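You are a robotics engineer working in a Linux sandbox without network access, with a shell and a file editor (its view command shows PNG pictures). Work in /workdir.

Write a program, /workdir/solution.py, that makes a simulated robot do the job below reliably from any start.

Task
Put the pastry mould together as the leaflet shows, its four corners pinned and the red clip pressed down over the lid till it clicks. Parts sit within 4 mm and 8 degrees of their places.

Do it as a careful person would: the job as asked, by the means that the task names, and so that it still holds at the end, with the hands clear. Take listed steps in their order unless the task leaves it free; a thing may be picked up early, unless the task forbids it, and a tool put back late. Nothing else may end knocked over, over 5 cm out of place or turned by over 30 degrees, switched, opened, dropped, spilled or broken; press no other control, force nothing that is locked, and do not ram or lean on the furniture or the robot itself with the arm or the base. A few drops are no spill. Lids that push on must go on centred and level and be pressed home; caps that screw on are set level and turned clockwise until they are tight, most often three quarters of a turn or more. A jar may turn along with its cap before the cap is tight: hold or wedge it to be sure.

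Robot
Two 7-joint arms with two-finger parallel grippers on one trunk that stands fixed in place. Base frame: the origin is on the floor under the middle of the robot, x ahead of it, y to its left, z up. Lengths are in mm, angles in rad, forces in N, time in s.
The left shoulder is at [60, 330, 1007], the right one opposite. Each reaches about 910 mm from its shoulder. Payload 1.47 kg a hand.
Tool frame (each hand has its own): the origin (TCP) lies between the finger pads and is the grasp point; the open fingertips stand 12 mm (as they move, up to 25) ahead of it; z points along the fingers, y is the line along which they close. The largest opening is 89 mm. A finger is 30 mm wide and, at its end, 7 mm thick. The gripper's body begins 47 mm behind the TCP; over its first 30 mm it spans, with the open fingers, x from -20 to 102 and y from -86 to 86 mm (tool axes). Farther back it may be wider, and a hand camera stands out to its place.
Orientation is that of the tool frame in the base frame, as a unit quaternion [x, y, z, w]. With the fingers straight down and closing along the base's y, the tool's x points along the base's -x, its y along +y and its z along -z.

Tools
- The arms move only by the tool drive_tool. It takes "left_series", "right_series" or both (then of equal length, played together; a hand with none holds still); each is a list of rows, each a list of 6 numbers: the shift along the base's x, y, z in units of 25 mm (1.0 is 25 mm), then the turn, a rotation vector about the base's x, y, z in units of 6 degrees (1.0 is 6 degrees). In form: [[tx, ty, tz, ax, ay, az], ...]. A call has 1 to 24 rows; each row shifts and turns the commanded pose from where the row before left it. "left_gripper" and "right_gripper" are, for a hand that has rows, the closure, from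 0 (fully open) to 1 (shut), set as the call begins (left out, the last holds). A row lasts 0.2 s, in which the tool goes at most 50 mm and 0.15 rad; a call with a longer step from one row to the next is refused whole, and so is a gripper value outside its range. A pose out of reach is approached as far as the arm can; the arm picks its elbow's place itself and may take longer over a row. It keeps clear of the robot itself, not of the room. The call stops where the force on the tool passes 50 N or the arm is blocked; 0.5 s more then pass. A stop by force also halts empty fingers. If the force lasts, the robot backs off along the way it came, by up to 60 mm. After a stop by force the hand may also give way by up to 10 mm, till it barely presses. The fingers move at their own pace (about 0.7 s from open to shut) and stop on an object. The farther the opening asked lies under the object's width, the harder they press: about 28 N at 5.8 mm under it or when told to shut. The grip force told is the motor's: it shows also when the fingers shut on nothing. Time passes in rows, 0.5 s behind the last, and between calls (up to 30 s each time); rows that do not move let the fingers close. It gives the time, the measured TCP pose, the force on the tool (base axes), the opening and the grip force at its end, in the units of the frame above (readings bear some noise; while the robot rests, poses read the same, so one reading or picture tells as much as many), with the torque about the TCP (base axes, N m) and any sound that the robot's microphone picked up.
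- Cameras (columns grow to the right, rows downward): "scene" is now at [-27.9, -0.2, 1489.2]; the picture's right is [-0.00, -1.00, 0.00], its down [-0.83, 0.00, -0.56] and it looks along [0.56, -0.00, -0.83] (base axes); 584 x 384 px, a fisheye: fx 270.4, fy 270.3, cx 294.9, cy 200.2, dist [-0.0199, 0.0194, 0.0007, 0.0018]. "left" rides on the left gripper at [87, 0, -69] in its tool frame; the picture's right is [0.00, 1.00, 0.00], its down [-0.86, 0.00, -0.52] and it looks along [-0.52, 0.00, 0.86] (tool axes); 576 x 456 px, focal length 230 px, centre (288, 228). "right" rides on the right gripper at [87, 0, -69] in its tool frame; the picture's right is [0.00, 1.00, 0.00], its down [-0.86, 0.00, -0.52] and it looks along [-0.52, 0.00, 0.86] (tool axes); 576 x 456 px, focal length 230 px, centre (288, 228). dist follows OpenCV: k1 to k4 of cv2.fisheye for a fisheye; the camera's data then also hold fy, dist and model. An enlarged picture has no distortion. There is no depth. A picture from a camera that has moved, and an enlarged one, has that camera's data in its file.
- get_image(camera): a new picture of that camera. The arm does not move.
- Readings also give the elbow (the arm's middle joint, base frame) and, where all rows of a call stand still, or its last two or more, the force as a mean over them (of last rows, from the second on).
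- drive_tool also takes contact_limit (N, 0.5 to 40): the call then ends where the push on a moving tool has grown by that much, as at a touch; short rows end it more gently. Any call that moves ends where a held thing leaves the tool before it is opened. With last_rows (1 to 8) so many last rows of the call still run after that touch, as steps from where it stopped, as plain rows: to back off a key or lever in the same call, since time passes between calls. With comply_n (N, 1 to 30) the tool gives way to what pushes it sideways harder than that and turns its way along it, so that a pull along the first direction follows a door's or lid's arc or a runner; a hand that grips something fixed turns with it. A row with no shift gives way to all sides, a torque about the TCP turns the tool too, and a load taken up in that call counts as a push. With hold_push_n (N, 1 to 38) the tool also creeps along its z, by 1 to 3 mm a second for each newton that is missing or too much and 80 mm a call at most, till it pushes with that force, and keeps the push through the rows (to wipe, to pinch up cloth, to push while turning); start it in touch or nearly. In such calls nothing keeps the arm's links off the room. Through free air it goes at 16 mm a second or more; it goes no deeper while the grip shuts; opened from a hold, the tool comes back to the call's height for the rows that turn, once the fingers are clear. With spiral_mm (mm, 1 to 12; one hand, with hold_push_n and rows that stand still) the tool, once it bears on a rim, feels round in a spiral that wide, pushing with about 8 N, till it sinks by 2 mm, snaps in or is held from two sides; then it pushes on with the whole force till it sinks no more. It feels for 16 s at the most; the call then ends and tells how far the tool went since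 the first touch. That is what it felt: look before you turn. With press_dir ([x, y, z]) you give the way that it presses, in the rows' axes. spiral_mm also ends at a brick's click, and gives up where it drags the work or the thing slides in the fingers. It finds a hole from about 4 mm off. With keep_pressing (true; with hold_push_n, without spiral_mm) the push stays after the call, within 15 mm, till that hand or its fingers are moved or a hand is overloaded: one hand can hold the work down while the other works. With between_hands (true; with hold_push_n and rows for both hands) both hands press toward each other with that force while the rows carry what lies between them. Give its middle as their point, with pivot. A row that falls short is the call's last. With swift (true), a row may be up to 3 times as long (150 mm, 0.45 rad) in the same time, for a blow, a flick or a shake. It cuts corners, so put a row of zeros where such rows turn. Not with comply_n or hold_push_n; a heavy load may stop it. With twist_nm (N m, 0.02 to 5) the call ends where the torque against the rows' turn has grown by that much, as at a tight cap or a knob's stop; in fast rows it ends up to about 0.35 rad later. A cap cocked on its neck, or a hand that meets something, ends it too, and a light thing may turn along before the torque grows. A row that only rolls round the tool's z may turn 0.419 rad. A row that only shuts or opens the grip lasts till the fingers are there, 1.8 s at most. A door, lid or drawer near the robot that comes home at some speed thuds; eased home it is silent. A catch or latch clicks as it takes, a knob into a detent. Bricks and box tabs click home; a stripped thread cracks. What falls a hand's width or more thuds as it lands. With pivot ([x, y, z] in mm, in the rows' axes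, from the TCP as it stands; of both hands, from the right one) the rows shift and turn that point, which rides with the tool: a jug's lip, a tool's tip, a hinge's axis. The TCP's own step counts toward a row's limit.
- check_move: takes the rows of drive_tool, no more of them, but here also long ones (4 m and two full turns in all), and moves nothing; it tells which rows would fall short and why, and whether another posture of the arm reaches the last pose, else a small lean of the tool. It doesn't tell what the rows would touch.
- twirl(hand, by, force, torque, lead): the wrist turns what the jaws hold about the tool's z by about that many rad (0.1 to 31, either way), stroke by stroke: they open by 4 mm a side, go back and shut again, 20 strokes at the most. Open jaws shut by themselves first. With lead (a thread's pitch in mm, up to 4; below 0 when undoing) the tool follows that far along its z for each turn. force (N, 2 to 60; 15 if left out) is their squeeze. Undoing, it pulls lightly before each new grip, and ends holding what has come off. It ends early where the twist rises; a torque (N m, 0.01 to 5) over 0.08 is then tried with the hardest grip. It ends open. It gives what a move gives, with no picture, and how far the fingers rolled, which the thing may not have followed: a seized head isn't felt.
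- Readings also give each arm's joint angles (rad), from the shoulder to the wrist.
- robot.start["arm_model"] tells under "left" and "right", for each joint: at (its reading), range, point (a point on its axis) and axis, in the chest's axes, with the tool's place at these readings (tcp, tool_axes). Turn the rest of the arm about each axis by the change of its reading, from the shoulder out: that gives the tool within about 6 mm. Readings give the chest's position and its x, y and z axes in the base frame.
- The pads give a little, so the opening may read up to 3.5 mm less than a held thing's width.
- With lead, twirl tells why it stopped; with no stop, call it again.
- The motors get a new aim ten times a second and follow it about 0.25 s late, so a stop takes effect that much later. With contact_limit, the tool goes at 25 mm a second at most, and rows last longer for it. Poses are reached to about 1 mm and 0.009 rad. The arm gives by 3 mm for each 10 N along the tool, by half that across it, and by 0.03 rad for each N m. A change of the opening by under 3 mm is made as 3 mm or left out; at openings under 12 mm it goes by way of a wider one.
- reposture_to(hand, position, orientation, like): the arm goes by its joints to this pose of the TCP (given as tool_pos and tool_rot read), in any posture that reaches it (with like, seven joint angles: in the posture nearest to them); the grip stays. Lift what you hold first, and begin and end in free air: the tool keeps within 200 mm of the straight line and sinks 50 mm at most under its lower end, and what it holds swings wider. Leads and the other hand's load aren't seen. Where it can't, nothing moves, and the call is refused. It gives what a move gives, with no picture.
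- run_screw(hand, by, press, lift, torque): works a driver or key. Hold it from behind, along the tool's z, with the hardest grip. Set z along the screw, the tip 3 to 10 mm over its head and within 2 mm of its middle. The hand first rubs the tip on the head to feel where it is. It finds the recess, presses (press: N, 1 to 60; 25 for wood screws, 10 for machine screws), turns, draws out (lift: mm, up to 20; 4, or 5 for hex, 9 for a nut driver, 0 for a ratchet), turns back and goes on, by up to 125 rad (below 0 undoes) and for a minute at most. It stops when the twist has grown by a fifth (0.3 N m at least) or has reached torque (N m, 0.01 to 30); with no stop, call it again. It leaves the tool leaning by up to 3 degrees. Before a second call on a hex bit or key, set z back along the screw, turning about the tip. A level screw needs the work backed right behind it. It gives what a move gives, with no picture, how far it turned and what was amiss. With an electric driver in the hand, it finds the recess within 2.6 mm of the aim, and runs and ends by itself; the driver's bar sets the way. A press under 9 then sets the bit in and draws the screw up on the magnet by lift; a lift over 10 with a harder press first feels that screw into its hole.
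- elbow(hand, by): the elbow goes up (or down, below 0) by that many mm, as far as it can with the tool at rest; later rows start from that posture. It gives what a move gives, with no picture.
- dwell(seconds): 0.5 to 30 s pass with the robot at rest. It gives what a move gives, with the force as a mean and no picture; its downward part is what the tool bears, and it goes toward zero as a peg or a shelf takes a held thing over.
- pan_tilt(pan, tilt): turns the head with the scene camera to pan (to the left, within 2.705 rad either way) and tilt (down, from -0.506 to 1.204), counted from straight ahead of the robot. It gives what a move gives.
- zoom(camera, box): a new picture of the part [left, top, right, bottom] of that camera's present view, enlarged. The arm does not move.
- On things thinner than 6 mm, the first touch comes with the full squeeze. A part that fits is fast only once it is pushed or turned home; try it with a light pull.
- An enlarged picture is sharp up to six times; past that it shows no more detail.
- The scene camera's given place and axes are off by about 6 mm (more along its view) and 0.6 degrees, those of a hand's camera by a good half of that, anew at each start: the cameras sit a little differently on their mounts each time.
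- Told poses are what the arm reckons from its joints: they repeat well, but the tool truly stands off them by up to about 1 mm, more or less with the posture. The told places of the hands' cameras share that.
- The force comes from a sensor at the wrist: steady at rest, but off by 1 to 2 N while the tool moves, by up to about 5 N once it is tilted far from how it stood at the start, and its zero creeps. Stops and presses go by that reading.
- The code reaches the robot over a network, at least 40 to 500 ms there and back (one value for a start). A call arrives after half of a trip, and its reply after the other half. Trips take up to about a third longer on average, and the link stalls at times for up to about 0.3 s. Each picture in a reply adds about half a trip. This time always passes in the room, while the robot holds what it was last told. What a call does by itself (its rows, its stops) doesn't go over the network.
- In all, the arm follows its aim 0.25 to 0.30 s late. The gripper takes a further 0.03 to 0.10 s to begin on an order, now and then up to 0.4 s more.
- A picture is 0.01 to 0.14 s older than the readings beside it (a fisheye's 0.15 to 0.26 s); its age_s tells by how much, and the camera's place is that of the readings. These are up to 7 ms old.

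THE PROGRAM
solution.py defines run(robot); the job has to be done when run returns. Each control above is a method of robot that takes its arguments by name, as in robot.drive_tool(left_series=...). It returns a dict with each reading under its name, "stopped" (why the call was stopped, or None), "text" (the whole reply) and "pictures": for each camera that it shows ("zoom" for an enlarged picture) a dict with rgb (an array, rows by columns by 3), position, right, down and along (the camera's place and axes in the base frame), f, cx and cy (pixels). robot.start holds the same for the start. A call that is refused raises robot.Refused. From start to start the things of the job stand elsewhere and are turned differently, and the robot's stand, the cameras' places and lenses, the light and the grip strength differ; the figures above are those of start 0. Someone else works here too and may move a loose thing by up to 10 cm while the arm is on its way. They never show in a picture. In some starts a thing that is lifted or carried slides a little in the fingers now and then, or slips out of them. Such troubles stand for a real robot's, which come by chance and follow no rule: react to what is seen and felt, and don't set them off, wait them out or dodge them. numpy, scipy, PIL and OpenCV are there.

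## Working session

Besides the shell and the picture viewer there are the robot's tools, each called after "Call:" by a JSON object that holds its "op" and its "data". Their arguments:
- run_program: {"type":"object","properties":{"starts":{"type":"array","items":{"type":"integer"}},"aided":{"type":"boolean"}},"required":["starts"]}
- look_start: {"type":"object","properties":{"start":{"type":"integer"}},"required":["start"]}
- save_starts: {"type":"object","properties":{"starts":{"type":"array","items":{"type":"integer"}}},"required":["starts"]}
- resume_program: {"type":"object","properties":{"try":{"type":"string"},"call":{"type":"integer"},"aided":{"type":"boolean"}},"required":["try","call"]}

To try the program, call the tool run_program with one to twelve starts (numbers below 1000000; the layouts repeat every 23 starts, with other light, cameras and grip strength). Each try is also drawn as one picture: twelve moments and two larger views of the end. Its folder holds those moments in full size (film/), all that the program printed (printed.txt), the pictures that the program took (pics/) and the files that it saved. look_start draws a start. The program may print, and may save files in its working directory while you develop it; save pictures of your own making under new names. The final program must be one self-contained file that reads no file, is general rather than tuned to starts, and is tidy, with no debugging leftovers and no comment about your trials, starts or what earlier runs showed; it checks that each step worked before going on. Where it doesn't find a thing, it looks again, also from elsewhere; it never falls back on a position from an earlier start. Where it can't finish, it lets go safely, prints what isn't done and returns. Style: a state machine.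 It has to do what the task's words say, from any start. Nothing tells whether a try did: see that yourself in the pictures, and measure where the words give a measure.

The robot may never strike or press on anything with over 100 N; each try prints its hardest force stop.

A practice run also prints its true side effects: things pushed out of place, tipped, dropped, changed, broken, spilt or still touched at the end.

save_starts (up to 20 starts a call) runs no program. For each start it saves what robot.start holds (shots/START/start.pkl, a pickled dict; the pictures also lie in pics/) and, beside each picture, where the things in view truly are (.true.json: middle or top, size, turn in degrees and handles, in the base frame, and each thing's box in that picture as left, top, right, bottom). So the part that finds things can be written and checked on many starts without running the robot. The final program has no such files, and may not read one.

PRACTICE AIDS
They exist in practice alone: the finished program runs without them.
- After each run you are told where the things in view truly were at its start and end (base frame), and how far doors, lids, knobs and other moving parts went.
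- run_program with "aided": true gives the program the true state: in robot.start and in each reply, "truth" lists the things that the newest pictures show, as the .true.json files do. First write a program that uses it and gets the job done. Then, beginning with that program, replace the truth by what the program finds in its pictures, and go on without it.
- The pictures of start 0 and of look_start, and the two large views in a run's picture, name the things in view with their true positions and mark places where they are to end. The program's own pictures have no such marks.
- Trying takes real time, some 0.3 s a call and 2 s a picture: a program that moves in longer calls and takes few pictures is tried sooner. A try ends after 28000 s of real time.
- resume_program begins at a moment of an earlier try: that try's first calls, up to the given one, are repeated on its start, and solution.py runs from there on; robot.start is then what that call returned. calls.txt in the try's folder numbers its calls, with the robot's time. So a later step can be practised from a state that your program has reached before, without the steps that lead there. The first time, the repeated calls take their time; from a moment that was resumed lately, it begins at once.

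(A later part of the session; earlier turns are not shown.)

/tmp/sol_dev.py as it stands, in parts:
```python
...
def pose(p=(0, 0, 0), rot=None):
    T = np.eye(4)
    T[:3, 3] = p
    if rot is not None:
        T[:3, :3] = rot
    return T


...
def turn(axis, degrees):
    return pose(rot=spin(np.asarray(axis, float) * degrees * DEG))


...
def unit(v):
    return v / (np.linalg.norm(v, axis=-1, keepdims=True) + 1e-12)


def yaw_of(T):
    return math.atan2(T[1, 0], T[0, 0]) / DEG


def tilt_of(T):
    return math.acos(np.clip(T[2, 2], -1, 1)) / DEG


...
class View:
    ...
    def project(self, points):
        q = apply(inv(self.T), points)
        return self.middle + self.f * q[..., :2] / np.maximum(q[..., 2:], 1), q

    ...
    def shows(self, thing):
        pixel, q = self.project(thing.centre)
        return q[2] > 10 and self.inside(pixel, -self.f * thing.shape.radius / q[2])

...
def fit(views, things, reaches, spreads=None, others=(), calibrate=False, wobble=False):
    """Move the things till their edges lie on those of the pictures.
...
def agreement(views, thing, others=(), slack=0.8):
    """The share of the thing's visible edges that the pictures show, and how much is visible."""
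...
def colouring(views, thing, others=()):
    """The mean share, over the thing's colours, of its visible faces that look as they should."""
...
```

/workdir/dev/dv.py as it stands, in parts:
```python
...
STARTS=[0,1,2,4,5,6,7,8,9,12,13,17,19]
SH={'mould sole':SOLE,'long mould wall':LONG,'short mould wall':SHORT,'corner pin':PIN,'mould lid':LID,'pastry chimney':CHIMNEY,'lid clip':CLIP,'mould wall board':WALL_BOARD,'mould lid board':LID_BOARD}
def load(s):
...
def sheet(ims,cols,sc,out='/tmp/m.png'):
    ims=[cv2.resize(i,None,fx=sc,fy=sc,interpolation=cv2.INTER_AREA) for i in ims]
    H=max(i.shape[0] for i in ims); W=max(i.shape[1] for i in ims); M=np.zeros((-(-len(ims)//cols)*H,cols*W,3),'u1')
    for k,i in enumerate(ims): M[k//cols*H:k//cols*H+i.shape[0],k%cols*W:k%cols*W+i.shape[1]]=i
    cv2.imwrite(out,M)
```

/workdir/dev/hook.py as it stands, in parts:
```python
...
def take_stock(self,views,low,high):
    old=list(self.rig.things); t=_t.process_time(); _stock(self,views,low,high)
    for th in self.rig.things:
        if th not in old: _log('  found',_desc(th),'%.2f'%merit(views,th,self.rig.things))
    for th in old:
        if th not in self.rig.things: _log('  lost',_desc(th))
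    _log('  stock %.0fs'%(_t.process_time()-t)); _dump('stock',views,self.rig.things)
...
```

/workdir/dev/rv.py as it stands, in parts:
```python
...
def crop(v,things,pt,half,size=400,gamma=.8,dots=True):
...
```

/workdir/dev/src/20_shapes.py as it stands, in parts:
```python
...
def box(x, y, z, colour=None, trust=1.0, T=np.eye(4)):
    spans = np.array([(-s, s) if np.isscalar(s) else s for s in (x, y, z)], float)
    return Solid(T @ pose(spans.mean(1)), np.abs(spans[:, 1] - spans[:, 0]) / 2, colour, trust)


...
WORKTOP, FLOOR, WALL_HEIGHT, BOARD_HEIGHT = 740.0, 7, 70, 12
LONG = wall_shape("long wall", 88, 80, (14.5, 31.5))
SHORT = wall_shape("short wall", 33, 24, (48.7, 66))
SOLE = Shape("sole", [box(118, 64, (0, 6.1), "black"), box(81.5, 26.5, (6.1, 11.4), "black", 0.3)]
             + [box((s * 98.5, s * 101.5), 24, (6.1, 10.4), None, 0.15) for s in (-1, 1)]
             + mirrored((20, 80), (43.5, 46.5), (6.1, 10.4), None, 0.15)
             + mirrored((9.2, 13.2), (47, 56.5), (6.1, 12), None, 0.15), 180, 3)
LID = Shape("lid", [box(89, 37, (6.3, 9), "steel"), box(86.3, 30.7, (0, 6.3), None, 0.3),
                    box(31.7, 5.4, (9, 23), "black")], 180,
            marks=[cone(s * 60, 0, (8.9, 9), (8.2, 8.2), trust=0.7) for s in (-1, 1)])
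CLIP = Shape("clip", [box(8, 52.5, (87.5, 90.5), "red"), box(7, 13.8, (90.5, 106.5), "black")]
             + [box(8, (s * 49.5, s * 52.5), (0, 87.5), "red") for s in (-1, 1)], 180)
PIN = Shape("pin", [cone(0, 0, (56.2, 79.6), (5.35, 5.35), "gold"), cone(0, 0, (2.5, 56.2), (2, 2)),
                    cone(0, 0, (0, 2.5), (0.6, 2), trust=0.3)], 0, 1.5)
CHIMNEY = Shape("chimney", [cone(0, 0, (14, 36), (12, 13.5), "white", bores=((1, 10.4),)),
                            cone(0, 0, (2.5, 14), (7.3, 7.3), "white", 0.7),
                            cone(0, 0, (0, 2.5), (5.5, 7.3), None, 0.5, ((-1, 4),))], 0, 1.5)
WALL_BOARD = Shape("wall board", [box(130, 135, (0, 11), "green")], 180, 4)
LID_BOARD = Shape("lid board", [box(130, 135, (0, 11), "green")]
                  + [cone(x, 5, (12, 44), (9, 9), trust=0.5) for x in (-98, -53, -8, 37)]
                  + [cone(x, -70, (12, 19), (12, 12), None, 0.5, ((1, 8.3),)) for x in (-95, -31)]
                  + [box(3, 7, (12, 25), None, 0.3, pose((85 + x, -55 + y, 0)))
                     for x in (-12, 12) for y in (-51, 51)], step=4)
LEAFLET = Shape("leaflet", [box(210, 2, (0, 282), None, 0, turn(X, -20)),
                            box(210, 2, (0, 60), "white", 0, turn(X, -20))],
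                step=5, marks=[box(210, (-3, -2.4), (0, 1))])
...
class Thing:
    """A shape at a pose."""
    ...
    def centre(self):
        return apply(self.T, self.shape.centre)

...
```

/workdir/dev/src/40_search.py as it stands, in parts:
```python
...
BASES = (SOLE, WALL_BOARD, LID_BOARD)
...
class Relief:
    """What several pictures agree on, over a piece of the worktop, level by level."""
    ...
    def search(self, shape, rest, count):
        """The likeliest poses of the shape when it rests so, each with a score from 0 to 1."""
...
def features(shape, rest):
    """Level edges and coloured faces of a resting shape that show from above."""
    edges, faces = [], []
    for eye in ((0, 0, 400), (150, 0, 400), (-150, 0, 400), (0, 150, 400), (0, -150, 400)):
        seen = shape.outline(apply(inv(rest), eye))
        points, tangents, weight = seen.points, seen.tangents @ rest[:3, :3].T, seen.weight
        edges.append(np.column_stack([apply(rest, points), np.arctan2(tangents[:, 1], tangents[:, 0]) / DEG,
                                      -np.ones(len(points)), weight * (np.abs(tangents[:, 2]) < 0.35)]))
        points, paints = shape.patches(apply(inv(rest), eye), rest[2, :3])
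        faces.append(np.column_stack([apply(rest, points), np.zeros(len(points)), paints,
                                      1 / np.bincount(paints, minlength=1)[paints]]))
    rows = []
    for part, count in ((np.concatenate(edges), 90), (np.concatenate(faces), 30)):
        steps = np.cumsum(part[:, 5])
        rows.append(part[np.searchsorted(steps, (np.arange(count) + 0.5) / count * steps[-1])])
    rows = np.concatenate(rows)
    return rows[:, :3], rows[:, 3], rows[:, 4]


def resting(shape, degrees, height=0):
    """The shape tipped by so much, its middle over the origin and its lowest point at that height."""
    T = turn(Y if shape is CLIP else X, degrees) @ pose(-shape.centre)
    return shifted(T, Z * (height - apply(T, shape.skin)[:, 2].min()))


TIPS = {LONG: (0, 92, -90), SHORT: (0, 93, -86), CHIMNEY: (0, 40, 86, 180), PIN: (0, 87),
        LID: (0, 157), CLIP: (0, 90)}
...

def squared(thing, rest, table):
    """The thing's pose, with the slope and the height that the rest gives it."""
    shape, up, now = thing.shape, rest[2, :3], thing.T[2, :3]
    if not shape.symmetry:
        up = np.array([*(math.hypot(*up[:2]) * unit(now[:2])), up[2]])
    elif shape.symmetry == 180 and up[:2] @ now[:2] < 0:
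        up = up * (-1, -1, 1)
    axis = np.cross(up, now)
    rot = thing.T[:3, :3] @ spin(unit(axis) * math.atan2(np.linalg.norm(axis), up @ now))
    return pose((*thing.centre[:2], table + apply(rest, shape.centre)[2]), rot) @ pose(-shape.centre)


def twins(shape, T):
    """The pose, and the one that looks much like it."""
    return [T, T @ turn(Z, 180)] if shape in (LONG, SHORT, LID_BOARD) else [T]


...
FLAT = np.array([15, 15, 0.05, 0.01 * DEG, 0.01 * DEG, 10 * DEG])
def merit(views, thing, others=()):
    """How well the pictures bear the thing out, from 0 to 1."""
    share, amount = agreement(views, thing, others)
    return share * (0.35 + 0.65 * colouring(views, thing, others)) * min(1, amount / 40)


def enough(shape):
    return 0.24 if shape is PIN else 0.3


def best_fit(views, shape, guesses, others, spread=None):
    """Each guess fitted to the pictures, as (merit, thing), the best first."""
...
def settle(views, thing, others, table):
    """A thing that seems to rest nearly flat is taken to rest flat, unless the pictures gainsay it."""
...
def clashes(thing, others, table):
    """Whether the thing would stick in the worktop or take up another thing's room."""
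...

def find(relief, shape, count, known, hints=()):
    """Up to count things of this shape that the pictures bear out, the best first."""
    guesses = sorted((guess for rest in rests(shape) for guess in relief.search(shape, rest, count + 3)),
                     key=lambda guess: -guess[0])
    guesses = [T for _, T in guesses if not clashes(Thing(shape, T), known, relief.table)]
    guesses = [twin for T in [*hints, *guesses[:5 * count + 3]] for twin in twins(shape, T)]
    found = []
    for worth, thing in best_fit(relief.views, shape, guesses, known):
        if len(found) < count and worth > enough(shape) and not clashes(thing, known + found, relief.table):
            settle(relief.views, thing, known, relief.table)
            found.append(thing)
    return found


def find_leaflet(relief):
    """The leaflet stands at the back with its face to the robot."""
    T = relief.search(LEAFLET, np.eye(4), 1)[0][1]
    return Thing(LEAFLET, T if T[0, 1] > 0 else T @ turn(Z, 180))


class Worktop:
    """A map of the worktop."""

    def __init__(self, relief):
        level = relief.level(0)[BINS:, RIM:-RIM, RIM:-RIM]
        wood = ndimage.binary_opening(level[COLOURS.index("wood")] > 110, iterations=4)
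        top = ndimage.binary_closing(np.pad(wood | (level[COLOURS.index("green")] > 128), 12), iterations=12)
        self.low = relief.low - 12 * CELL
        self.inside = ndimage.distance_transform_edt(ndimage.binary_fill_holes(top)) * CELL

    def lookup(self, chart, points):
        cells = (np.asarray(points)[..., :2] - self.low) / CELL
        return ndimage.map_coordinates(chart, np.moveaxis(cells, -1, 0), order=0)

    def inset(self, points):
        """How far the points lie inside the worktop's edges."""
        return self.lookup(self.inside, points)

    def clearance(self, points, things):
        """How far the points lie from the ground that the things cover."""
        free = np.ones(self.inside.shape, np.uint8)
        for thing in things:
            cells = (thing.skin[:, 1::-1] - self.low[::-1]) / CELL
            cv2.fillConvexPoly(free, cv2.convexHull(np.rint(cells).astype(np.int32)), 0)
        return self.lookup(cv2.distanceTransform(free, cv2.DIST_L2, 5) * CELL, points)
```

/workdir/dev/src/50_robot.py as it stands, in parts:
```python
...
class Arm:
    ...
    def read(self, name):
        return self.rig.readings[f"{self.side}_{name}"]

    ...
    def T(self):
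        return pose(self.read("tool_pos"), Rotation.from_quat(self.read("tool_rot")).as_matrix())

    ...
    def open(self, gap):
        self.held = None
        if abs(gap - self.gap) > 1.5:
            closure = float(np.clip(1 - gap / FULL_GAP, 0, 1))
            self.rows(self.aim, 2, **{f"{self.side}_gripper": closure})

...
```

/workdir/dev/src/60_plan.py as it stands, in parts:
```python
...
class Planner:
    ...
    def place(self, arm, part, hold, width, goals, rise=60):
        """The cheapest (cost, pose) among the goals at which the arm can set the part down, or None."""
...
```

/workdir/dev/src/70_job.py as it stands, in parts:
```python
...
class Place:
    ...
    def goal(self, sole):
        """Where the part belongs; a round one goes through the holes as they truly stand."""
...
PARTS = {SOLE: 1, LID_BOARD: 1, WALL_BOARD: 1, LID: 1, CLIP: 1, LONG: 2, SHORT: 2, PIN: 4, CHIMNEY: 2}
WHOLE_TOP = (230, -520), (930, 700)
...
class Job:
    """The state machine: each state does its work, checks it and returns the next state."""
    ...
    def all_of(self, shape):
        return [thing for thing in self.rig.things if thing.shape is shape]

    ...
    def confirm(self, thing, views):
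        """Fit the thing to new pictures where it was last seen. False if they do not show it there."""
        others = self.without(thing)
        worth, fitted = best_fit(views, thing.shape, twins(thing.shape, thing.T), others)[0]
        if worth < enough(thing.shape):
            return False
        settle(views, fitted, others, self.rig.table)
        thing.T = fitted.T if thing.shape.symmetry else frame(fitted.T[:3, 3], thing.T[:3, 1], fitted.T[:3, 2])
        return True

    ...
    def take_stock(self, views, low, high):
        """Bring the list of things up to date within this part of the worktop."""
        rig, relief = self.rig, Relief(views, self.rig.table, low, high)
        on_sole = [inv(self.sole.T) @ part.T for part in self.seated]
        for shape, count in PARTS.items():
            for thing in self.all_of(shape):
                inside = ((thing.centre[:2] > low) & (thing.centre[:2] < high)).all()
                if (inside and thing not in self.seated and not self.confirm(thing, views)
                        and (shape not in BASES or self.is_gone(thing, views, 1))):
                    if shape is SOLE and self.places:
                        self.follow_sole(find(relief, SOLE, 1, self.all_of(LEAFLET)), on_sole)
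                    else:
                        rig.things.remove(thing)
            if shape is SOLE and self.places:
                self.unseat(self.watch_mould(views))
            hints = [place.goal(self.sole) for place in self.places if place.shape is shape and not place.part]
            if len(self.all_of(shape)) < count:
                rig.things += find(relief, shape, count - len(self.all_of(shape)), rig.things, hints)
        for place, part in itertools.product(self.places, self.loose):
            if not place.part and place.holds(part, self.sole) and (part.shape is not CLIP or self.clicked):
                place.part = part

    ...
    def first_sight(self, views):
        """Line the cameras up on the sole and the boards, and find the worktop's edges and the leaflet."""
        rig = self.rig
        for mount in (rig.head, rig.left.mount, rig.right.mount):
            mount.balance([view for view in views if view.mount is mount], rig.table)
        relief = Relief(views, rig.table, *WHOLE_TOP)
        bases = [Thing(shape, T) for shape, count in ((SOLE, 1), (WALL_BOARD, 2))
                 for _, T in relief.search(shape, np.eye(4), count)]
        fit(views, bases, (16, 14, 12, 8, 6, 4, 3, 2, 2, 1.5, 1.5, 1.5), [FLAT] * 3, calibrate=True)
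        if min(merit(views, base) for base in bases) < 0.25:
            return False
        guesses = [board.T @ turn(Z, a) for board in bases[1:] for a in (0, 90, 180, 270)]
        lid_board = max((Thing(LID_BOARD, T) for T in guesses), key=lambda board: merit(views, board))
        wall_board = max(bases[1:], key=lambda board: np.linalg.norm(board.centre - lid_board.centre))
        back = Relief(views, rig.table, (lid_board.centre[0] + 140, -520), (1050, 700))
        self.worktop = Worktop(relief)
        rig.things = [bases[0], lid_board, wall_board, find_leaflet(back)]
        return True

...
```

```bash
cd /workdir && cat > /tmp/t1.py <<'E'
exec(open('/workdir/dev/dv.py').read())
for sh in TIPS:
    for tip in TIPS[sh]:
        try:
            p,h,c=features(sh,resting(sh,tip)); print(sh.name,tip,len(p),np.bincount(c.astype(int)+1))
        except Exception as e: print(sh.name,tip,'ERR',e)
E
python3 /tmp/t1.py; ls /tmp/det1.py && cat /tmp/det1.py
```

```text
long wall 0 120 [90  0  0  0  0  0 30]
long wall 92 120 [90  0  0  0  0  0 30]
long wall -90 120 [90  0  0  0  0  0 30]
short wall 0 120 [90  0  0  0  0  0 30]
short wall 93 120 [90  0  0  0  0  0 30]
short wall -86 120 [90  0  0  0  0  0 30]
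chimney 0 120 [90  0  0  0  0  0  0 30]
chimney 40 120 [90  0  0  0  0  0  0 30]
chimney 86 120 [90  0  0  0  0  0  0 30]
chimney 180 120 [90  0  0  0  0  0  0 30]
pin 0 120 [90  0  0  0 30]
pin 87 120 [90  0  0  0 30]
lid 0 120 [90  0  0  0  0 15 15]
lid 157 ERR index -1 is out of bounds for axis 0 with size 0
clip 0 120 [90  0  0 15  0 15]
clip 90 120 [90  0  0 15  0 15]
/tmp/det1.py
exec(open('/workdir/dev/dv.py').read())
cv2.setNumThreads(1)
FLAT=np.array([20,20,0.05,1e-4,1e-4,0.2])
for s in map(int,sys.argv[1:]):
    views,truth,mounts=load(s)
    vs=[v for v in views if v.tag in('scene','survey')]
    t0=time.time()
    rel=Relief(vs,740,(330,-520),(930,700)); t1=time.time()
    known=[]
    for sh in (SOLE,LID_BOARD):
        sc,T=rel.search(sh,rests(sh)[0],1)[0]; known.append(Thing(sh,T))
    for sc,T in rel.search(WALL_BOARD,rests(WALL_BOARD)[0],6):
        if np.linalg.norm(T[:2,3]-known[1].T[:2,3])>250: known.append(Thing(WALL_BOARD,T)); break
    fit(vs,known,[16,14,12,8,6,4,3,2,2,1.5,1.5,1.5],[FLAT]*3,calibrate=True)
    t2=time.time()
    def near(th):
        c=[(np.linalg.norm(th.centre-t['centre']),t) for t in truth if SH.get(t['name']) is th.shape]
        d,t=min(c,key=lambda e:e[0]); dy=(yaw_of(th.T)-t['yaw']+180)%360-180
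        if th.shape.symmetry<360: dy=(dy+90)%180-90 if th.shape.symmetry else 0
        bad=d>4.5 or abs(tilt_of(th.T)-t['tilt'])>6 or abs(dy)>3
        return '%s%.2f/%.2f'%('[BAD d%.0f t%.0f/%d dy%.0f]'%(d,tilt_of(th.T),t['tilt'],dy) if bad else '',getattr(th,'merit',0),max(getattr(th,'alt',[])+[0]))
    out='%d %s'%(s,' '.join(near(k)[:-9] for k in known))
    rel=Relief(vs,740,(330,-520),(930,700))
    for sh,n in ((LID,1),(CLIP,1),(LONG,2),(SHORT,2),(PIN,4),(CHIMNEY,2)):
        got=find(rel,sh,n,known)
        out+=' |'+sh.name[:4]+' '+' '.join(near(g) for g in got[:n])+' x%.2f'%(got[n].merit if len(got)>n else 0)
        known+=got[:n]
    print(out.replace('0.','.').replace('/.00',''),'%.0fs'%(time.time()-t0),flush=True)
    pickle.dump(([(k.shape.name,k.T) for k in known],{k:m.error for k,m in mounts.items()}),open('/tmp/known%d.pkl'%s,'wb'))
```

```bash
cd /workdir && sed -i 's/box(86.3, 30.7, (0, 6.3), None, 0.3)/box(86.3, 30.7, (0, 6.3), "steel", 0.3)/' dev/src/20_shapes.py && cat > dev/det.py <<'E'
# offline detection test: det.py starts...
exec(open('/workdir/dev/dv.py').read())
cv2.setNumThreads(1)
class Fake:
    class Refused(Exception): pass
    def __init__(s,n): s.start=pickle.load(open(f'/workdir/shots/{n}/start.pkl','rb'))
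def near(th,truth):
    c=[(np.linalg.norm(th.centre-t['centre']),t) for t in truth if SH.get(t['name']) is th.shape]
    if not c: return ''
    d,t=min(c,key=lambda e:e[0]); dy=(yaw_of(th.T)-t['yaw']+180)%360-180
    if th.shape.symmetry<360: dy=(dy+90)%180-90 if th.shape.symmetry else 0
    bad=d>4.5 or abs(tilt_of(th.T)-t['tilt'])>6 or abs(dy)>3
    return '[BAD d%.0f t%.0f/%d dy%.0f]'%(d,tilt_of(th.T),t['tilt'],dy) if bad else ''
if __name__=='__main__':
  for s in map(int,sys.argv[1:]):
    views,truth,mounts=load(s); t0=time.time()
    job=Job(Fake(s)); rig=job.rig; rig.head,rig.left.mount,rig.right.mount=mounts['scene'],mounts['left'],mounts['right']
    vs=[v for v in views if v.tag in('scene','survey')]
    ok=job.first_sight(vs); job.take_stock(vs,*WHOLE_TOP)
    print(s,ok,len(rig.things),' '.join('%s%s%.2f'%(t.shape.name[:2],near(t,truth) if t.shape not in BASES[1:] else '',merit(vs,t,rig.things)) for t in rig.things if t.shape is not LEAFLET).replace('0.','.'),'%.0fs'%(time.time()-t0),flush=True)
    pickle.dump(([(t.shape.name,t.T) for t in rig.things],job.worktop.low,job.worktop.inside),open('/workdir/data/scene%d.pkl'%s,'wb'))
E
(OMP_NUM_THREADS=1 python3 dev/det.py 0 1 2 4 5 6 7 > /tmp/d1.txt 2>&1 &) ; OMP_NUM_THREADS=1 python3 dev/det.py 8 9 12 13 17 19 > /tmp/d2.txt 2>&1; sleep 45; cat /tmp/d1.txt /tmp/d2.txt
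```

```text
0 True 15 so.57 wa.54 li.72 cl.49 lo.56 lo.55 sh.52 sh.53 pi.46 pi.44 pi.44 pi.43 ch.64 ch.58 18s
1 True 16 so.64 li.55 wa.72 li[BAD d5 t0/0 dy0].75 cl.53 lo.53 lo.57 sh.62 sh.58 pi[BAD d5 t0/2 dy0].55 pi[BAD d5 t0/2 dy0].52 pi[BAD d5 t0/2 dy0].53 pi[BAD d5 t0/2 dy0].51 ch[BAD d5 t0/0 dy0].66 ch[BAD d5 t0/0 dy0].61 17s
2 True 16 so.62 li.51 wa.68 li.73 cl.53 lo.66 lo.63 sh.64 sh.56 pi.61 pi.61 pi.55 pi.53 ch.67 ch.59 17s
4 True 16 so.62 li.45 wa.74 li.68 cl.47 lo.68 lo.64 sh.64 sh.50 pi.51 pi.51 pi.49 pi.46 ch.63 ch.50 16s
5 True 16 so.59 li.44 wa.64 li[BAD d170 t148/0 dy-3].64 cl.49 lo.66 lo.54 sh.59 sh.55 pi.57 pi.53 pi.52 pi.52 ch.54 ch.54 15s
6 True 16 so.61 li.54 wa.60 li.73 cl.53 lo.67 lo.51 sh.63 sh.60 pi.56 pi.53 pi.51 pi.50 ch.64 ch.58 14s
7 True 16 so.59 li.49 wa.75 li.72 cl.49 lo.67 lo.64 sh.56 sh.52 pi.55 pi.57 pi.54 pi.50 ch.59 ch.54 14s
8 True 16 so.58 li.53 wa.68 li.70 cl.54 lo.65 lo.59 sh.64 sh.60 pi.61 pi.59 pi.57 pi.53 ch.57 ch.50 18s
9 True 16 so.66 li.51 wa.80 li.69 cl.49 lo[BAD d5 t0/0 dy0].62 lo.51 sh.66 sh.62 pi.57 pi.51 pi.51 pi.50 ch.67 ch.61 17s
12 True 16 so.59 li.46 wa.69 li.63 cl.48 lo.64 lo.64 sh.66 sh.45 pi.51 pi.48 pi.48 pi.46 ch.57 ch.52 16s
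13 True 16 so.59 li.37 wa.65 li.59 cl.42 lo.62 lo.56 sh.45 sh[BAD d3 t92/105 dy-179].30 pi.55 pi.48 pi.48 pi.47 ch.66 ch.57 16s
17 True 16 so[BAD d6 t0/0 dy-0].56 li.49 wa.72 li[BAD d5 t0/0 dy0].67 cl.44 lo[BAD d6 t0/0 dy-0].57 lo[BAD d6 t0/0 dy-1].60 sh[BAD d6 t0/0 dy-0].57 sh[BAD d6 t82/82 dy-0].57 pi.62 pi.60 pi.56 pi[BAD d5 t0/2 dy0].56 ch[BAD d5 t0/0 dy0].59 ch.55 15s
19 True 16 so.64 li.44 wa.74 li.68 cl.48 lo.64 lo.66 sh.62 sh.58 pi.58 pi.58 pi.56 pi.53 ch.71 ch.60 13s
```

```bash
cd /workdir && cat > /tmp/t2.py <<'E'
exec(open('/workdir/dev/det.py').read().split("if __name__")[0]); exec(open('/workdir/dev/rv.py').read())
ims=[]
for s,name in((0,'lid'),(5,'lid'),(13,'short wall')):
    views,truth,mounts=load(s)
    job=Job(Fake(s)); rig=job.rig; rig.head,rig.left.mount,rig.right.mount=mounts['scene'],mounts['left'],mounts['right']
    vs=[v for v in views if v.tag in('scene','survey')]
    job.first_sight(vs); print([(t.shape.name,t.centre,yaw_of(t.T),merit(vs,t)) for t in rig.things])
    job.take_stock(vs,*WHOLE_TOP)
    th=[t for t in rig.things if t.shape.name==name][-1]; print(th.centre,[(t['name'],t['centre'],t['tilt']) for t in truth if SH.get(t['name']) is th.shape])
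    vv=sorted([v for v in vs if v.shows(th)],key=lambda v:np.linalg.norm(v.project(th.centre)[0]-v.middle)/v.f)[:3]
    ims+=[crop(v,[t for t in rig.things if t.shape is not LEAFLET],th.centre,110 if name=='lid' else 70,330) for v in vv]
sheet(ims,3,1)
E
python3 /tmp/t2.py
```

```text
[('sole', array([643.17,  20.27, 745.99]), 91.59923898648353, np.float64(0.5655492244604424)), ('lid board', array([668.86, 314.35, 762.01]), 87.51632101718408, np.float64(0.28613327607250627)), ('wall board', array([ 657.02, -300.33,  745.5 ]), 0.015908095122963165, np.float64(0.4240238200354358)), ('leaflet', array([1066.76, -211.84,  872.5 ]), -83.26531982421878, np.float64(0.5609697909954583))]
[ 750.36 -294.85  763.55] [('mould lid', [748.0, -295.0, 763.0], 0)]
[('sole', array([594.12,  50.57, 746.  ]), 87.32131790133222, np.float64(0.5931955672563993)), ('lid board', array([ 611.83, -245.68,  762.  ]), -89.98835220757732, np.float64(0.407804337057152)), ('wall board', array([627.13, 356.82, 745.5 ]), 79.31534336719338, np.float64(0.5644825348255365)), ('leaflet', array([ 820.05, -153.02,  872.5 ]), -90.61224365234374, np.float64(0.5484255931550397))]
[803.37 -40.8  762.22] [('mould lid', [685.0, -163.0, 763.0], 0)]
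[('sole', array([600.14, 150.26, 745.99]), 90.81012780321157, np.float64(0.5920990022334061)), ('lid board', array([ 610.22, -144.76,  762.  ]), -89.98550159647108, np.float64(0.32144812950932067)), ('wall board', array([632.65, 440.6 , 745.5 ]), 99.5667791772515, np.float64(0.5448480734108773)), ('leaflet', array([838.22, -64.63, 872.5 ]), -95.51019287109375, np.float64(0.6082105542508232))]
[574.63 599.69 755.13] [('short mould wall', [573.0, 599.0, 753.0], 105), ('short mould wall', [809.0, 534.0, 748.0], 84)]
```

View /tmp/m.png

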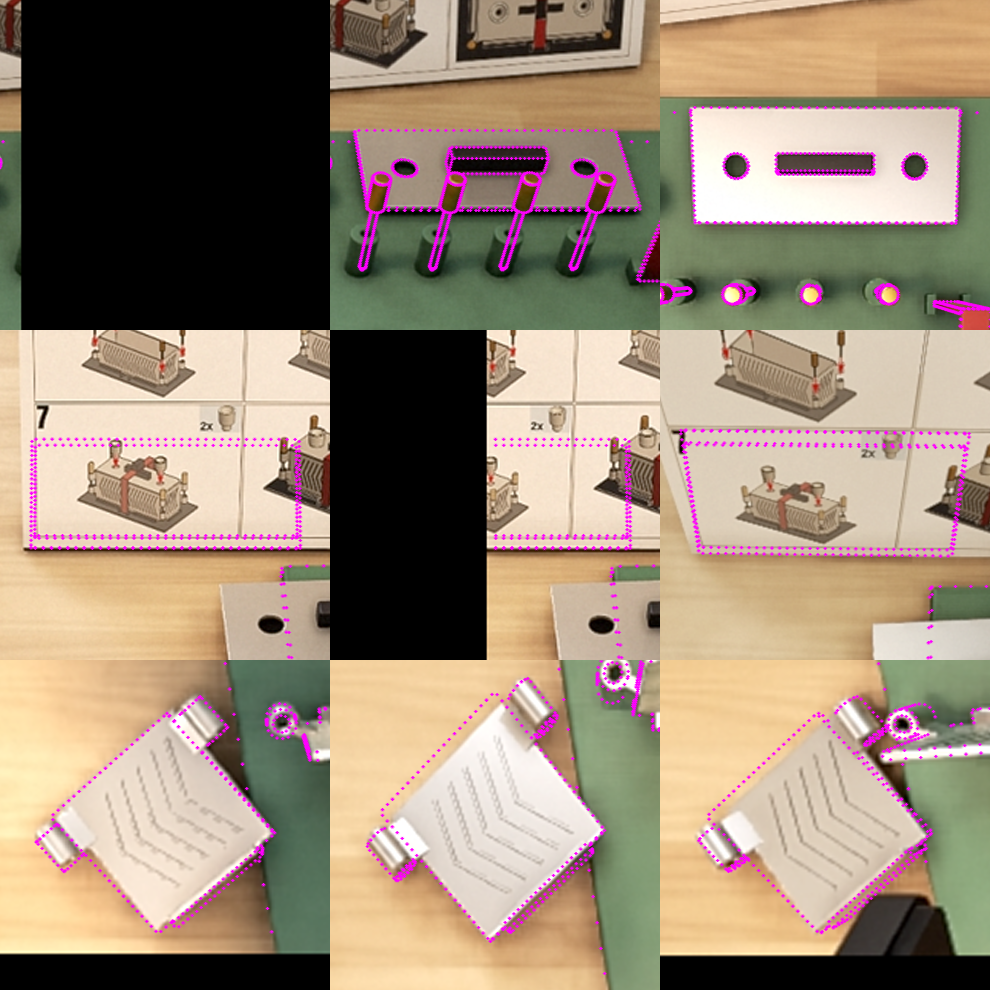

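```bash
cd /workdir && cat > /tmp/t3.py <<'E'
exec(open('/workdir/dev/det.py').read().split("if __name__")[0]); exec(open('/workdir/dev/rv.py').read())
ims=[]
for s in STARTS:
    views,truth,mounts=load(s)
    vs=[v for v in views if v.tag in('scene','survey')]
    relief = Relief(vs, 740, *WHOLE_TOP)
    bases = [Thing(shape, T) for shape, count in ((SOLE, 1), (WALL_BOARD, 2)) for _, T in relief.search(shape, np.eye(4), count)]
    fit(vs, bases, (16, 14, 12, 8, 6, 4, 3), [FLAT] * 3, calibrate=True)
    out=[]
    for b in bases[1:]:
        r=best_fit(vs,WALL_BOARD,[b.T,b.T@turn(Z,90)],[])
        b.T=r[0][1].T; out.append('%.2f/%.2f y%.0f'%(r[0][0],r[1][0],yaw_of(b.T)))
    fit(vs, bases, (4,3,2,2,1.5,1.5), [FLAT] * 3, calibrate=True)
    sc=[]
    for b in bases[1:]:
        s0,t0=agreement(vs,b)
        for a in (0,90,180,270):
            s1,t1=agreement(vs,Thing(LID_BOARD,b.T@turn(Z,a))); sc.append((s1*t1-s0*t0)/(t1-t0))
    lb=[t for t in truth if t['name']=='mould lid board']
    back = Relief(vs, 740, (bases[0].centre[0] + 140, -520), (1050, 700))
    L=[(round(w,2),T[:2,3].round(),round(yaw_of(T))) for w,T in back.search(LEAFLET,np.eye(4),2)]
    print(s,out,[round(b.centre[1]) for b in bases[1:]],np.array(sc),'sole',bases[0].centre[:2].round(),L,flush=True)
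E
python3 /tmp/t3.py
```

```text
0 ['0.55/0.16 y88', '0.59/0.42 y90'] [314, -296] [ 0.06 -0.55  0.05 -0.51  0.08 -0.61  0.38 -0.66] sole [643.  20.] [(np.float64(0.63), array([1018., -218.]), -83), (np.float64(0.62), array([1021., -248.]), -82)]
1 ['0.58/0.27 y90', '0.66/0.42 y90'] [332, -248] [ 0.03 -0.58  0.04 -0.53  0.08 -0.46  0.35 -0.49] sole [643.  42.] [(np.float64(0.62), array([1016., -168.]), 92), (np.float64(0.61), array([1018., -210.]), 92)]
2 ['0.59/0.14 y89', '0.59/0.43 y90'] [297, -295] [ 0.07 -0.5   0.05 -0.48  0.09 -0.5   0.34 -0.55] sole [639.  -4.] [(np.float64(0.63), array([1029., -235.]), -84), (np.float64(0.62), array([1034., -270.]), -84)]
4 ['0.61/0.34 y90', '0.54/0.13 y90'] [435, -145] [ 0.04 -0.51  0.03 -0.45  0.08 -0.4   0.37 -0.51] sole [593. 145.] [(np.float64(0.57), array([810., -15.]), -91), (np.float64(0.55), array([1048.,  572.]), -91)]
5 ['0.58/0.15 y79', '0.56/0.27 y90'] [357, -246] [ 0.08 -0.44  0.1  -0.45  0.08 -0.4   0.36 -0.51] sole [594.  51.] [(np.float64(0.53), array([ 772., -152.]), -91), (np.float64(0.53), array([749., 665.]), 180)]
6 ['0.59/0.13 y75', '0.63/0.38 y90'] [364, -246] [ 0.11 -0.45  0.13 -0.47  0.09 -0.47  0.38 -0.53] sole [612.  64.] [(np.float64(0.58), array([1047.,  460.]), -89), (np.float64(0.57), array([ 777., -110.]), -93)]
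7 ['0.65/0.36 y101', '0.57/0.18 y90'] [462, -144] [ 0.05 -0.7   0.02 -0.56  0.09 -0.34  0.4  -0.39] sole [697. 174.] [(np.float64(0.6), array([999., -40.]), 92), (np.float64(0.59), array([1004.,   -5.]), -88)]
8 ['0.65/0.10 y89', '0.58/0.40 y90'] [279, -296] [ 0.03 -0.63  0.04 -0.57  0.09 -0.57  0.37 -0.65] sole [638.   8.] [(np.float64(0.63), array([1025., -225.]), -83), (np.float64(0.62), array([1028., -258.]), -83)]
9 ['0.70/0.38 y92', '0.59/0.22 y90'] [437, -142] [ 0.06 -0.59  0.06 -0.52  0.1  -0.4   0.38 -0.48] sole [589. 149.] [(np.float64(0.56), array([1041.,  575.]), -91), (np.float64(0.54), array([796., -50.]), -89)]
12 ['0.60/0.14 y71', '0.53/0.33 y90'] [329, -298] [ 0.11 -0.55  0.14 -0.59  0.06 -0.48  0.32 -0.57] sole [591.  -7.] [(np.float64(0.54), array([ 798., -168.]), -91), (np.float64(0.53), array([1043.,  400.]), -91)]
13 ['0.55/0.30 y100', '0.47/0.14 y90'] [441, -145] [ 0.09 -0.5   0.06 -0.4   0.08 -0.32  0.31 -0.4 ] sole [600. 150.] [(np.float64(0.58), array([790., -58.]), -96), (np.float64(0.54), array([788., -85.]), -96)]
17 ['0.63/0.43 y90', '0.54/0.17 y90'] [439, -143] [ 0.03 -0.74  0.04 -0.57  0.06 -0.53  0.34 -0.56] sole [695. 148.] [(np.float64(0.61), array([907., -22.]), 87), (np.float64(0.57), array([905., -48.]), 87)]
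19 ['0.59/0.26 y80', '0.52/0.15 y90'] [424, -146] [ 0.07 -0.48  0.08 -0.47  0.08 -0.35  0.34 -0.43] sole [639. 126.] [(np.float64(0.57), array([814., -55.]), -94), (np.float64(0.54), array([812., -82.]), -94)]
```

```bash
cd /workdir && cat > /tmp/t4.py <<'E'
exec(open('/workdir/dev/det.py').read().split("if __name__")[0]); exec(open('/workdir/dev/rv.py').read())
ims=[]
for s in (0,5,7,17):
    views,truth,mounts=load(s)
    vs=[v for v in views if v.tag in('scene','survey')]
    print([(v.cam,v.T[:3,3].round(),v.T[:3,2].round(1)) for v in vs] if s==0 else '')
    sel=[v for v in vs if v.cam=='scene'][1:]+[v for v in vs if v.cam=='right'][-2:]
    for v in sel:
        im=v.rgb[...,::-1].copy()
        for x in range(700,1101,100):
            p=v.project(np.array([[x,y,740] for y in range(-500,300,10)],float))[0]
            for u,w in p: cv2.circle(im,(int(u),int(w)),1,(255,0,255) if x!=900 else (255,0,0),-1)
        ims.append(cv2.resize(im,(340,300),interpolation=cv2.INTER_AREA))
sheet(ims,4,1)
E
python3 /tmp/t4.py
```

```text
[('scene', array([ -23.,    0., 1495.]), array([ 0.6,  0. , -0.8])), ('scene', array([ -23.,    0., 1495.]), array([ 0.6,  0. , -0.8])), ('scene', array([ -23.,    0., 1495.]), array([ 0.6,  0. , -0.8])), ('left', array([ 520.,  561., 1160.]), array([-0.3, -0. , -0.9])), ('left', array([ 680.,  561., 1160.]), array([-0.2, -0. , -1. ])), ('left', array([ 519.,  381., 1161.]), array([-0.3, -0. , -0.9])), ('left', array([ 679.,  381., 1161.]), array([-0.2, -0. , -1. ])), ('left', array([ 520.,  202., 1160.]), array([-0.3, -0. , -0.9])), ('left', array([ 681.,  201., 1160.]), array([-0.2,  0. , -1. ])), ('right', array([ 519.,  -49., 1159.]), array([-0.3, -0. , -0.9])), ('right', array([ 679.,  -49., 1159.]), array([-0.2, -0. , -1. ])), ('right',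 array([ 520., -298., 1159.]), array([-0.3, -0. , -0.9])), ('right', array([ 678., -300., 1159.]), array([-0.2,  0. , -1. ]))]
```

View /tmp/m.png

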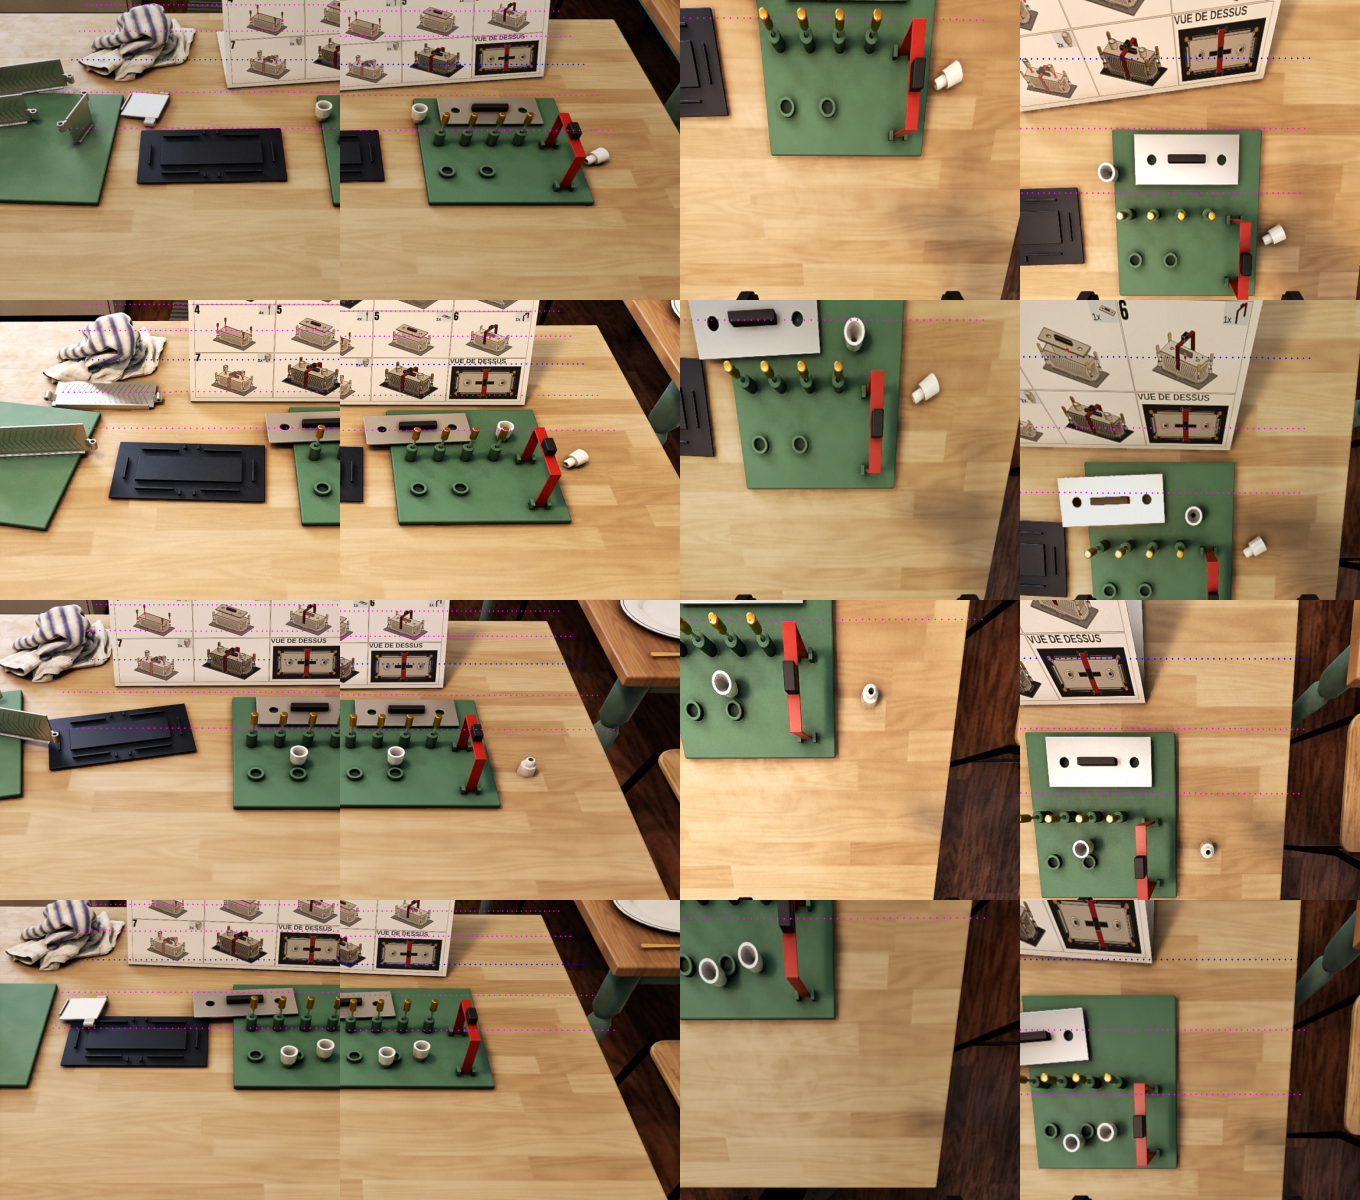

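```bash
cd /workdir && python3 - <<'E'
import re
def sub(p,a,b):
    s=open(p).read(); assert s.count(a)==1,(p,a,s.count(a)); open(p,'w').write(s.replace(a,b))
open('/workdir/dev/ed.py','w').write('''def sub(p,a,b):
    import glob
    p=glob.glob('/workdir/dev/src/%s*'%p)[0] if len(p)==2 else p
    s=open(p).read(); assert s.count(a)==1,(p,a,s.count(a)); open(p,'w').write(s.replace(a,b))
def cut(p,a,z,b):
    """replace from a up to (not including) z"""
    import glob
    p=glob.glob('/workdir/dev/src/%s*'%p)[0] if len(p)==2 else p
    s=open(p).read(); assert s.count(a)==1,(p,a,s.count(a)); i=s.index(a); j=s.index(z,i+1) if z else len(s); open(p,'w').write(s[:i]+b+s[j:])
''')
exec(open('/workdir/dev/ed.py').read())
sub('20','''                            box(210, 2, (0, 60), "white", 0, turn(X, -20))],''','''                            box(210, 2, (0, 60), "white", 0, turn(X, -20)),
                            box(210, (-22, -6), (-1, 0), "wood", 0)],''')
sub('40','''    for part, count in ((np.concatenate(edges), 90), (np.concatenate(faces), 30)):''','''    for part, count in zip(map(np.concatenate, (edges, faces)), (30, 90) if shape is LEAFLET else (90, 30)):''')
cut('40','def find_leaflet','class Worktop','''def find_leaflet(relief):
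    """The leaflet stands at the back, with bare wood before its foot."""
    return Thing(LEAFLET, relief.search(LEAFLET, np.eye(4), 1)[0][1])


''')
cut('70','        fit(views, bases, (16, 14','        self.worktop = Worktop','''        fit(views, bases, (16, 14, 12, 8, 6, 4, 3), [FLAT] * 3, calibrate=True)
        for board in bases[1:]:
            board.T = best_fit(views, WALL_BOARD, [board.T, board.T @ turn(Z, 90)], [])[0][1].T
        fit(views, bases, (4, 3, 2, 2, 1.5, 1.5), [FLAT] * 3, calibrate=True)
        if min(merit(views, base) for base in bases) < 0.25:
            return False

        def fittings(T):
            (plain, few), (fitted, many) = (agreement(views, Thing(shape, T)) for shape in BASES[1:])
            return (fitted * many - plain * few) / (many - few + 1)

        lid_board = Thing(LID_BOARD, max((board.T @ turn(Z, a) for board in bases[1:] for a in (0, 180)),
                                         key=fittings))
        wall_board = max(bases[1:], key=lambda board: np.linalg.norm(board.centre - lid_board.centre))
        back = Relief(views, rig.table, lid_board.centre[:2] + (135, -300), lid_board.centre[:2] + (330, 300))
''')
cut('40','TIPS = {','def squared','''TIPS = {LONG: (0, 92, -90), SHORT: (0, 93, -86), CHIMNEY: (0, 40, 86, 180), PIN: (0,), LID: (0,), CLIP: (0,)}
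FALLEN = {PIN: (87,), LID: (157,), CLIP: (90,)}


def rests(shape, *tables):
    """The ways in which the shape may rest on the worktop or on a board."""
    if shape not in TIPS:
        return [np.eye(4)]
    return [resting(shape, tip, height) for table in tables or (TIPS, FALLEN)
            for tip in table.get(shape, ()) for height in (0, BOARD_HEIGHT)]


''')
cut('40','def find(relief','def find_leaflet','''def polish(views, shape, guesses, others):
    """The best fit near the guesses; a thing that fits poorly may be propped up on something."""
    worth, thing = best_fit(views, shape, [twin for T in guesses for twin in twins(shape, T)], others)[0]
    if shape in TIPS and tilt_of(thing.T) > 20 and 0.15 < worth < 0.5:
        axes = (X, Z) if shape.symmetry else [unit(np.cross(thing.T[2, :3], Z))]
        guesses = [T @ pose(shape.centre) @ turn(axis, a) @ pose(-shape.centre)
                   for T in twins(shape, thing.T) for axis in axes for a in (-22, -11, 11, 22)]
        worth, thing = max([(worth, thing), best_fit(views, shape, guesses, others)[0]], key=lambda e: e[0])
    return worth, thing


def find(relief, shape, count, known, ways, hints=()):
    """Up to count things of this shape that rest in one of these ways, the best first."""
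    guesses = sorted((guess for rest in ways for guess in relief.search(shape, rest, count + 3)),
                     key=lambda guess: -guess[0])
    guesses = [T for _, T in guesses if not clashes(Thing(shape, T), known, relief.table)]
    guesses = [twin for T in [*hints, *guesses[:5 * count + 3]] for twin in twins(shape, T)]
    found = []
    for worth, thing in best_fit(relief.views, shape, guesses, known):
        if len(found) < count and worth > 0.6 * enough(shape) and not clashes(thing, known + found, relief.table):
            worth, thing = polish(relief.views, shape, [thing.T], known + found)
            if worth > enough(shape) and not clashes(thing, known + found, relief.table):
                settle(relief.views, thing, known, relief.table)
                found.append(thing)
    return found


''')
sub('70','''        worth, fitted = best_fit(views, thing.shape, twins(thing.shape, thing.T), others)[0]
        if worth < enough''','''        worth, fitted = polish(views, thing.shape, [thing.T], others)
        if worth < enough''')
sub('70','''find(relief, SOLE, 1, self.all_of(LEAFLET)), on_sole)''','''find(relief, SOLE, 1, self.all_of(LEAFLET), rests(SOLE)), on_sole)''')
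cut('70','''            hints = [place.goal(self.sole) for place in self.places if place.shape is shape''','''        for place, part in itertools.product(self.places, self.loose)''','''        for table, (shape, count) in itertools.product((TIPS, FALLEN), PARTS.items()):
            hints = [place.goal(self.sole) for place in self.places if place.shape is shape and not place.part]
            if len(self.all_of(shape)) < count and (table is TIPS or shape in table):
                rig.things += find(relief, shape, count - len(self.all_of(shape)), rig.things,
                                   rests(shape, table), hints)
''')
sub('dev/det.py',"""'%.0fs'%(time.time()-t0),flush=True)""","""'leaf',job.all_of(LEAFLET)[0].T[:2,3].round(),round(yaw_of(job.all_of(LEAFLET)[0].T)),'%.0fs'%(time.time()-t0),flush=True)""")
sub('dev/det.py',"d>4.5","d>7")
E
(OMP_NUM_THREADS=1 python3 dev/det.py 0 1 2 4 5 6 7 > /tmp/d1.txt 2>&1 &) ; OMP_NUM_THREADS=1 python3 dev/det.py 8 9 12 13 17 19 > /tmp/d2.txt 2>&1; sleep 25; cat /tmp/d1.txt /tmp/d2.txt
```

```text
0 True 16 so.57 li.52 wa.59 li.72 cl.51 lo.56 lo.56 sh.52 sh.53 pi.61 pi.59 pi.58 pi.60 ch.64 ch.58 leaf [ 852. -211.] -84 14s
1 True 16 so.64 li.55 wa.68 li.75 cl.53 lo.53 lo.57 sh[BAD d515 t84/0 dy-155].67 sh.62 pi.55 pi.52 pi.53 pi.51 ch.66 ch.61 leaf [ 856. -178.] -88 14s
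2 True 16 so.62 li.51 wa.68 li.72 cl.53 lo.66 lo.63 sh.64 sh.57 pi.61 pi.61 pi.55 pi.53 ch.67 ch.59 leaf [ 861. -220.] -85 14s
4 True 16 so.62 li.45 wa.74 li.69 cl.47 lo.68 lo.64 sh.64 sh.49 pi.51 pi.51 pi.49 pi.47 ch.63 ch.51 leaf [812. -25.] -91 15s
5 True 16 so.60 li.53 wa.64 li.62 cl.49 lo.66 lo.51 sh.59 sh.55 pi.57 pi.52 pi.52 pi.52 ch.54 ch.54 leaf [769. -26.] -88 16s
6 True 16 so.61 li.54 wa.60 li.74 cl.53 lo.67 lo.51 sh.63 sh.60 pi.56 pi.54 pi.51 pi.51 ch.64 ch.58 leaf [ 777. -123.] -93 15s
7 True 16 so.59 li.49 wa.75 li.72 cl.49 lo.67 lo.64 sh.56 sh.52 pi.55 pi.57 pi.54 pi.51 ch[BAD d336 t40/0 dy0].68 ch.59 leaf [841.  -4.] -90 15s
8 True 16 so.58 li.53 wa.68 li.70 cl.53 lo.65 lo[BAD d385 t104/92 dy18].62 sh.64 sh.60 pi.61 pi.59 pi.57 pi.52 ch.58 ch.50 leaf [ 857. -216.] -84 15s
9 True 16 so.66 li.47 wa.79 li[BAD d151 t0/0 dy7].70 cl.49 lo.62 lo.51 sh.66 sh.62 pi.57 pi.52 pi.52 pi.50 ch.67 ch.61 leaf [796. -45.] -90 15s
12 True 16 so.59 li.45 wa.66 li.62 cl.48 lo[BAD d618 t96/0 dy25].65 lo.64 sh.66 sh.45 pi.50 pi.48 pi.47 pi.47 ch[BAD d170 t40/0 dy0].61 ch.57 leaf [ 801. -161.] -91 14s
13 True 16 so.59 li.37 wa.65 li.59 cl.42 lo.62 lo.56 sh.44 sh.46 pi.55 pi.48 pi.48 pi.47 ch.66 ch.57 leaf [790. -57.] -95 16s
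17 True 16 so.56 li.49 wa.72 li.67 cl.44 lo.57 lo.60 sh.58 sh.56 pi.62 pi.60 pi.56 pi.56 ch.60 ch.55 leaf [912. -33.] -94 15s
19 True 16 so.64 li.44 wa.74 li.68 cl.48 lo.64 lo.66 sh.62 sh.58 pi.58 pi.58 pi.56 pi.53 ch.71 ch.60 leaf [812. -69.] -94 15s
```

```bash
cd /workdir && cat > /tmp/t2.py <<'E'
exec(open('/workdir/dev/det.py').read().split("if __name__")[0]); exec(open('/workdir/dev/rv.py').read())
ims=[]
for s in (1,7,8,9,12):
    views,truth,mounts=load(s)
    job=Job(Fake(s)); rig=job.rig; rig.head,rig.left.mount,rig.right.mount=mounts['scene'],mounts['left'],mounts['right']
    vs=[v for v in views if v.tag in('scene','survey')]
    job.first_sight(vs)
    job.take_stock(vs,*WHOLE_TOP)
    for th in rig.things:
      if th.shape in TIPS and near(th,truth):
        print(s,th.shape.name,th.centre,agreement(vs,th,rig.things),colouring(vs,th,rig.things))
        vv=sorted([v for v in vs if v.shows(th)],key=lambda v:np.linalg.norm(v.project(th.centre)[0]-v.middle)/v.f)[:2]
        ims+=[crop(v,[th],th.centre,110,280) for v in vv]
sheet(ims,4,1)
E
python3 /tmp/t2.py
```

```text
1 short wall [883.75 -73.85 752.35] (np.float64(0.692722820638042), np.float64(194.65384227520522)) 0.9545454545454546
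7 chimney [867.35 107.58 757.31] (np.float64(0.735755835792441), np.float64(43.58020959543316)) 0.8807932263814617
8 long wall [ 875.04 -106.73  753.32] (np.float64(0.6351014273981059), np.float64(289.25677606414877)) 0.9545454545454546
9 lid [ 847.56 -163.97  751.5 ] (np.float64(0.7834268453277806), np.float64(38.798239508517405)) 0.875
12 long wall [ 829.04 -284.77  744.39] (np.float64(0.7001241566287587), np.float64(178.70079871804268)) 0.9
12 chimney [829.17 -47.05 757.32] (np.float64(0.6912909115765429), np.float64(72.03421754787203)) 0.8224955436720142
```

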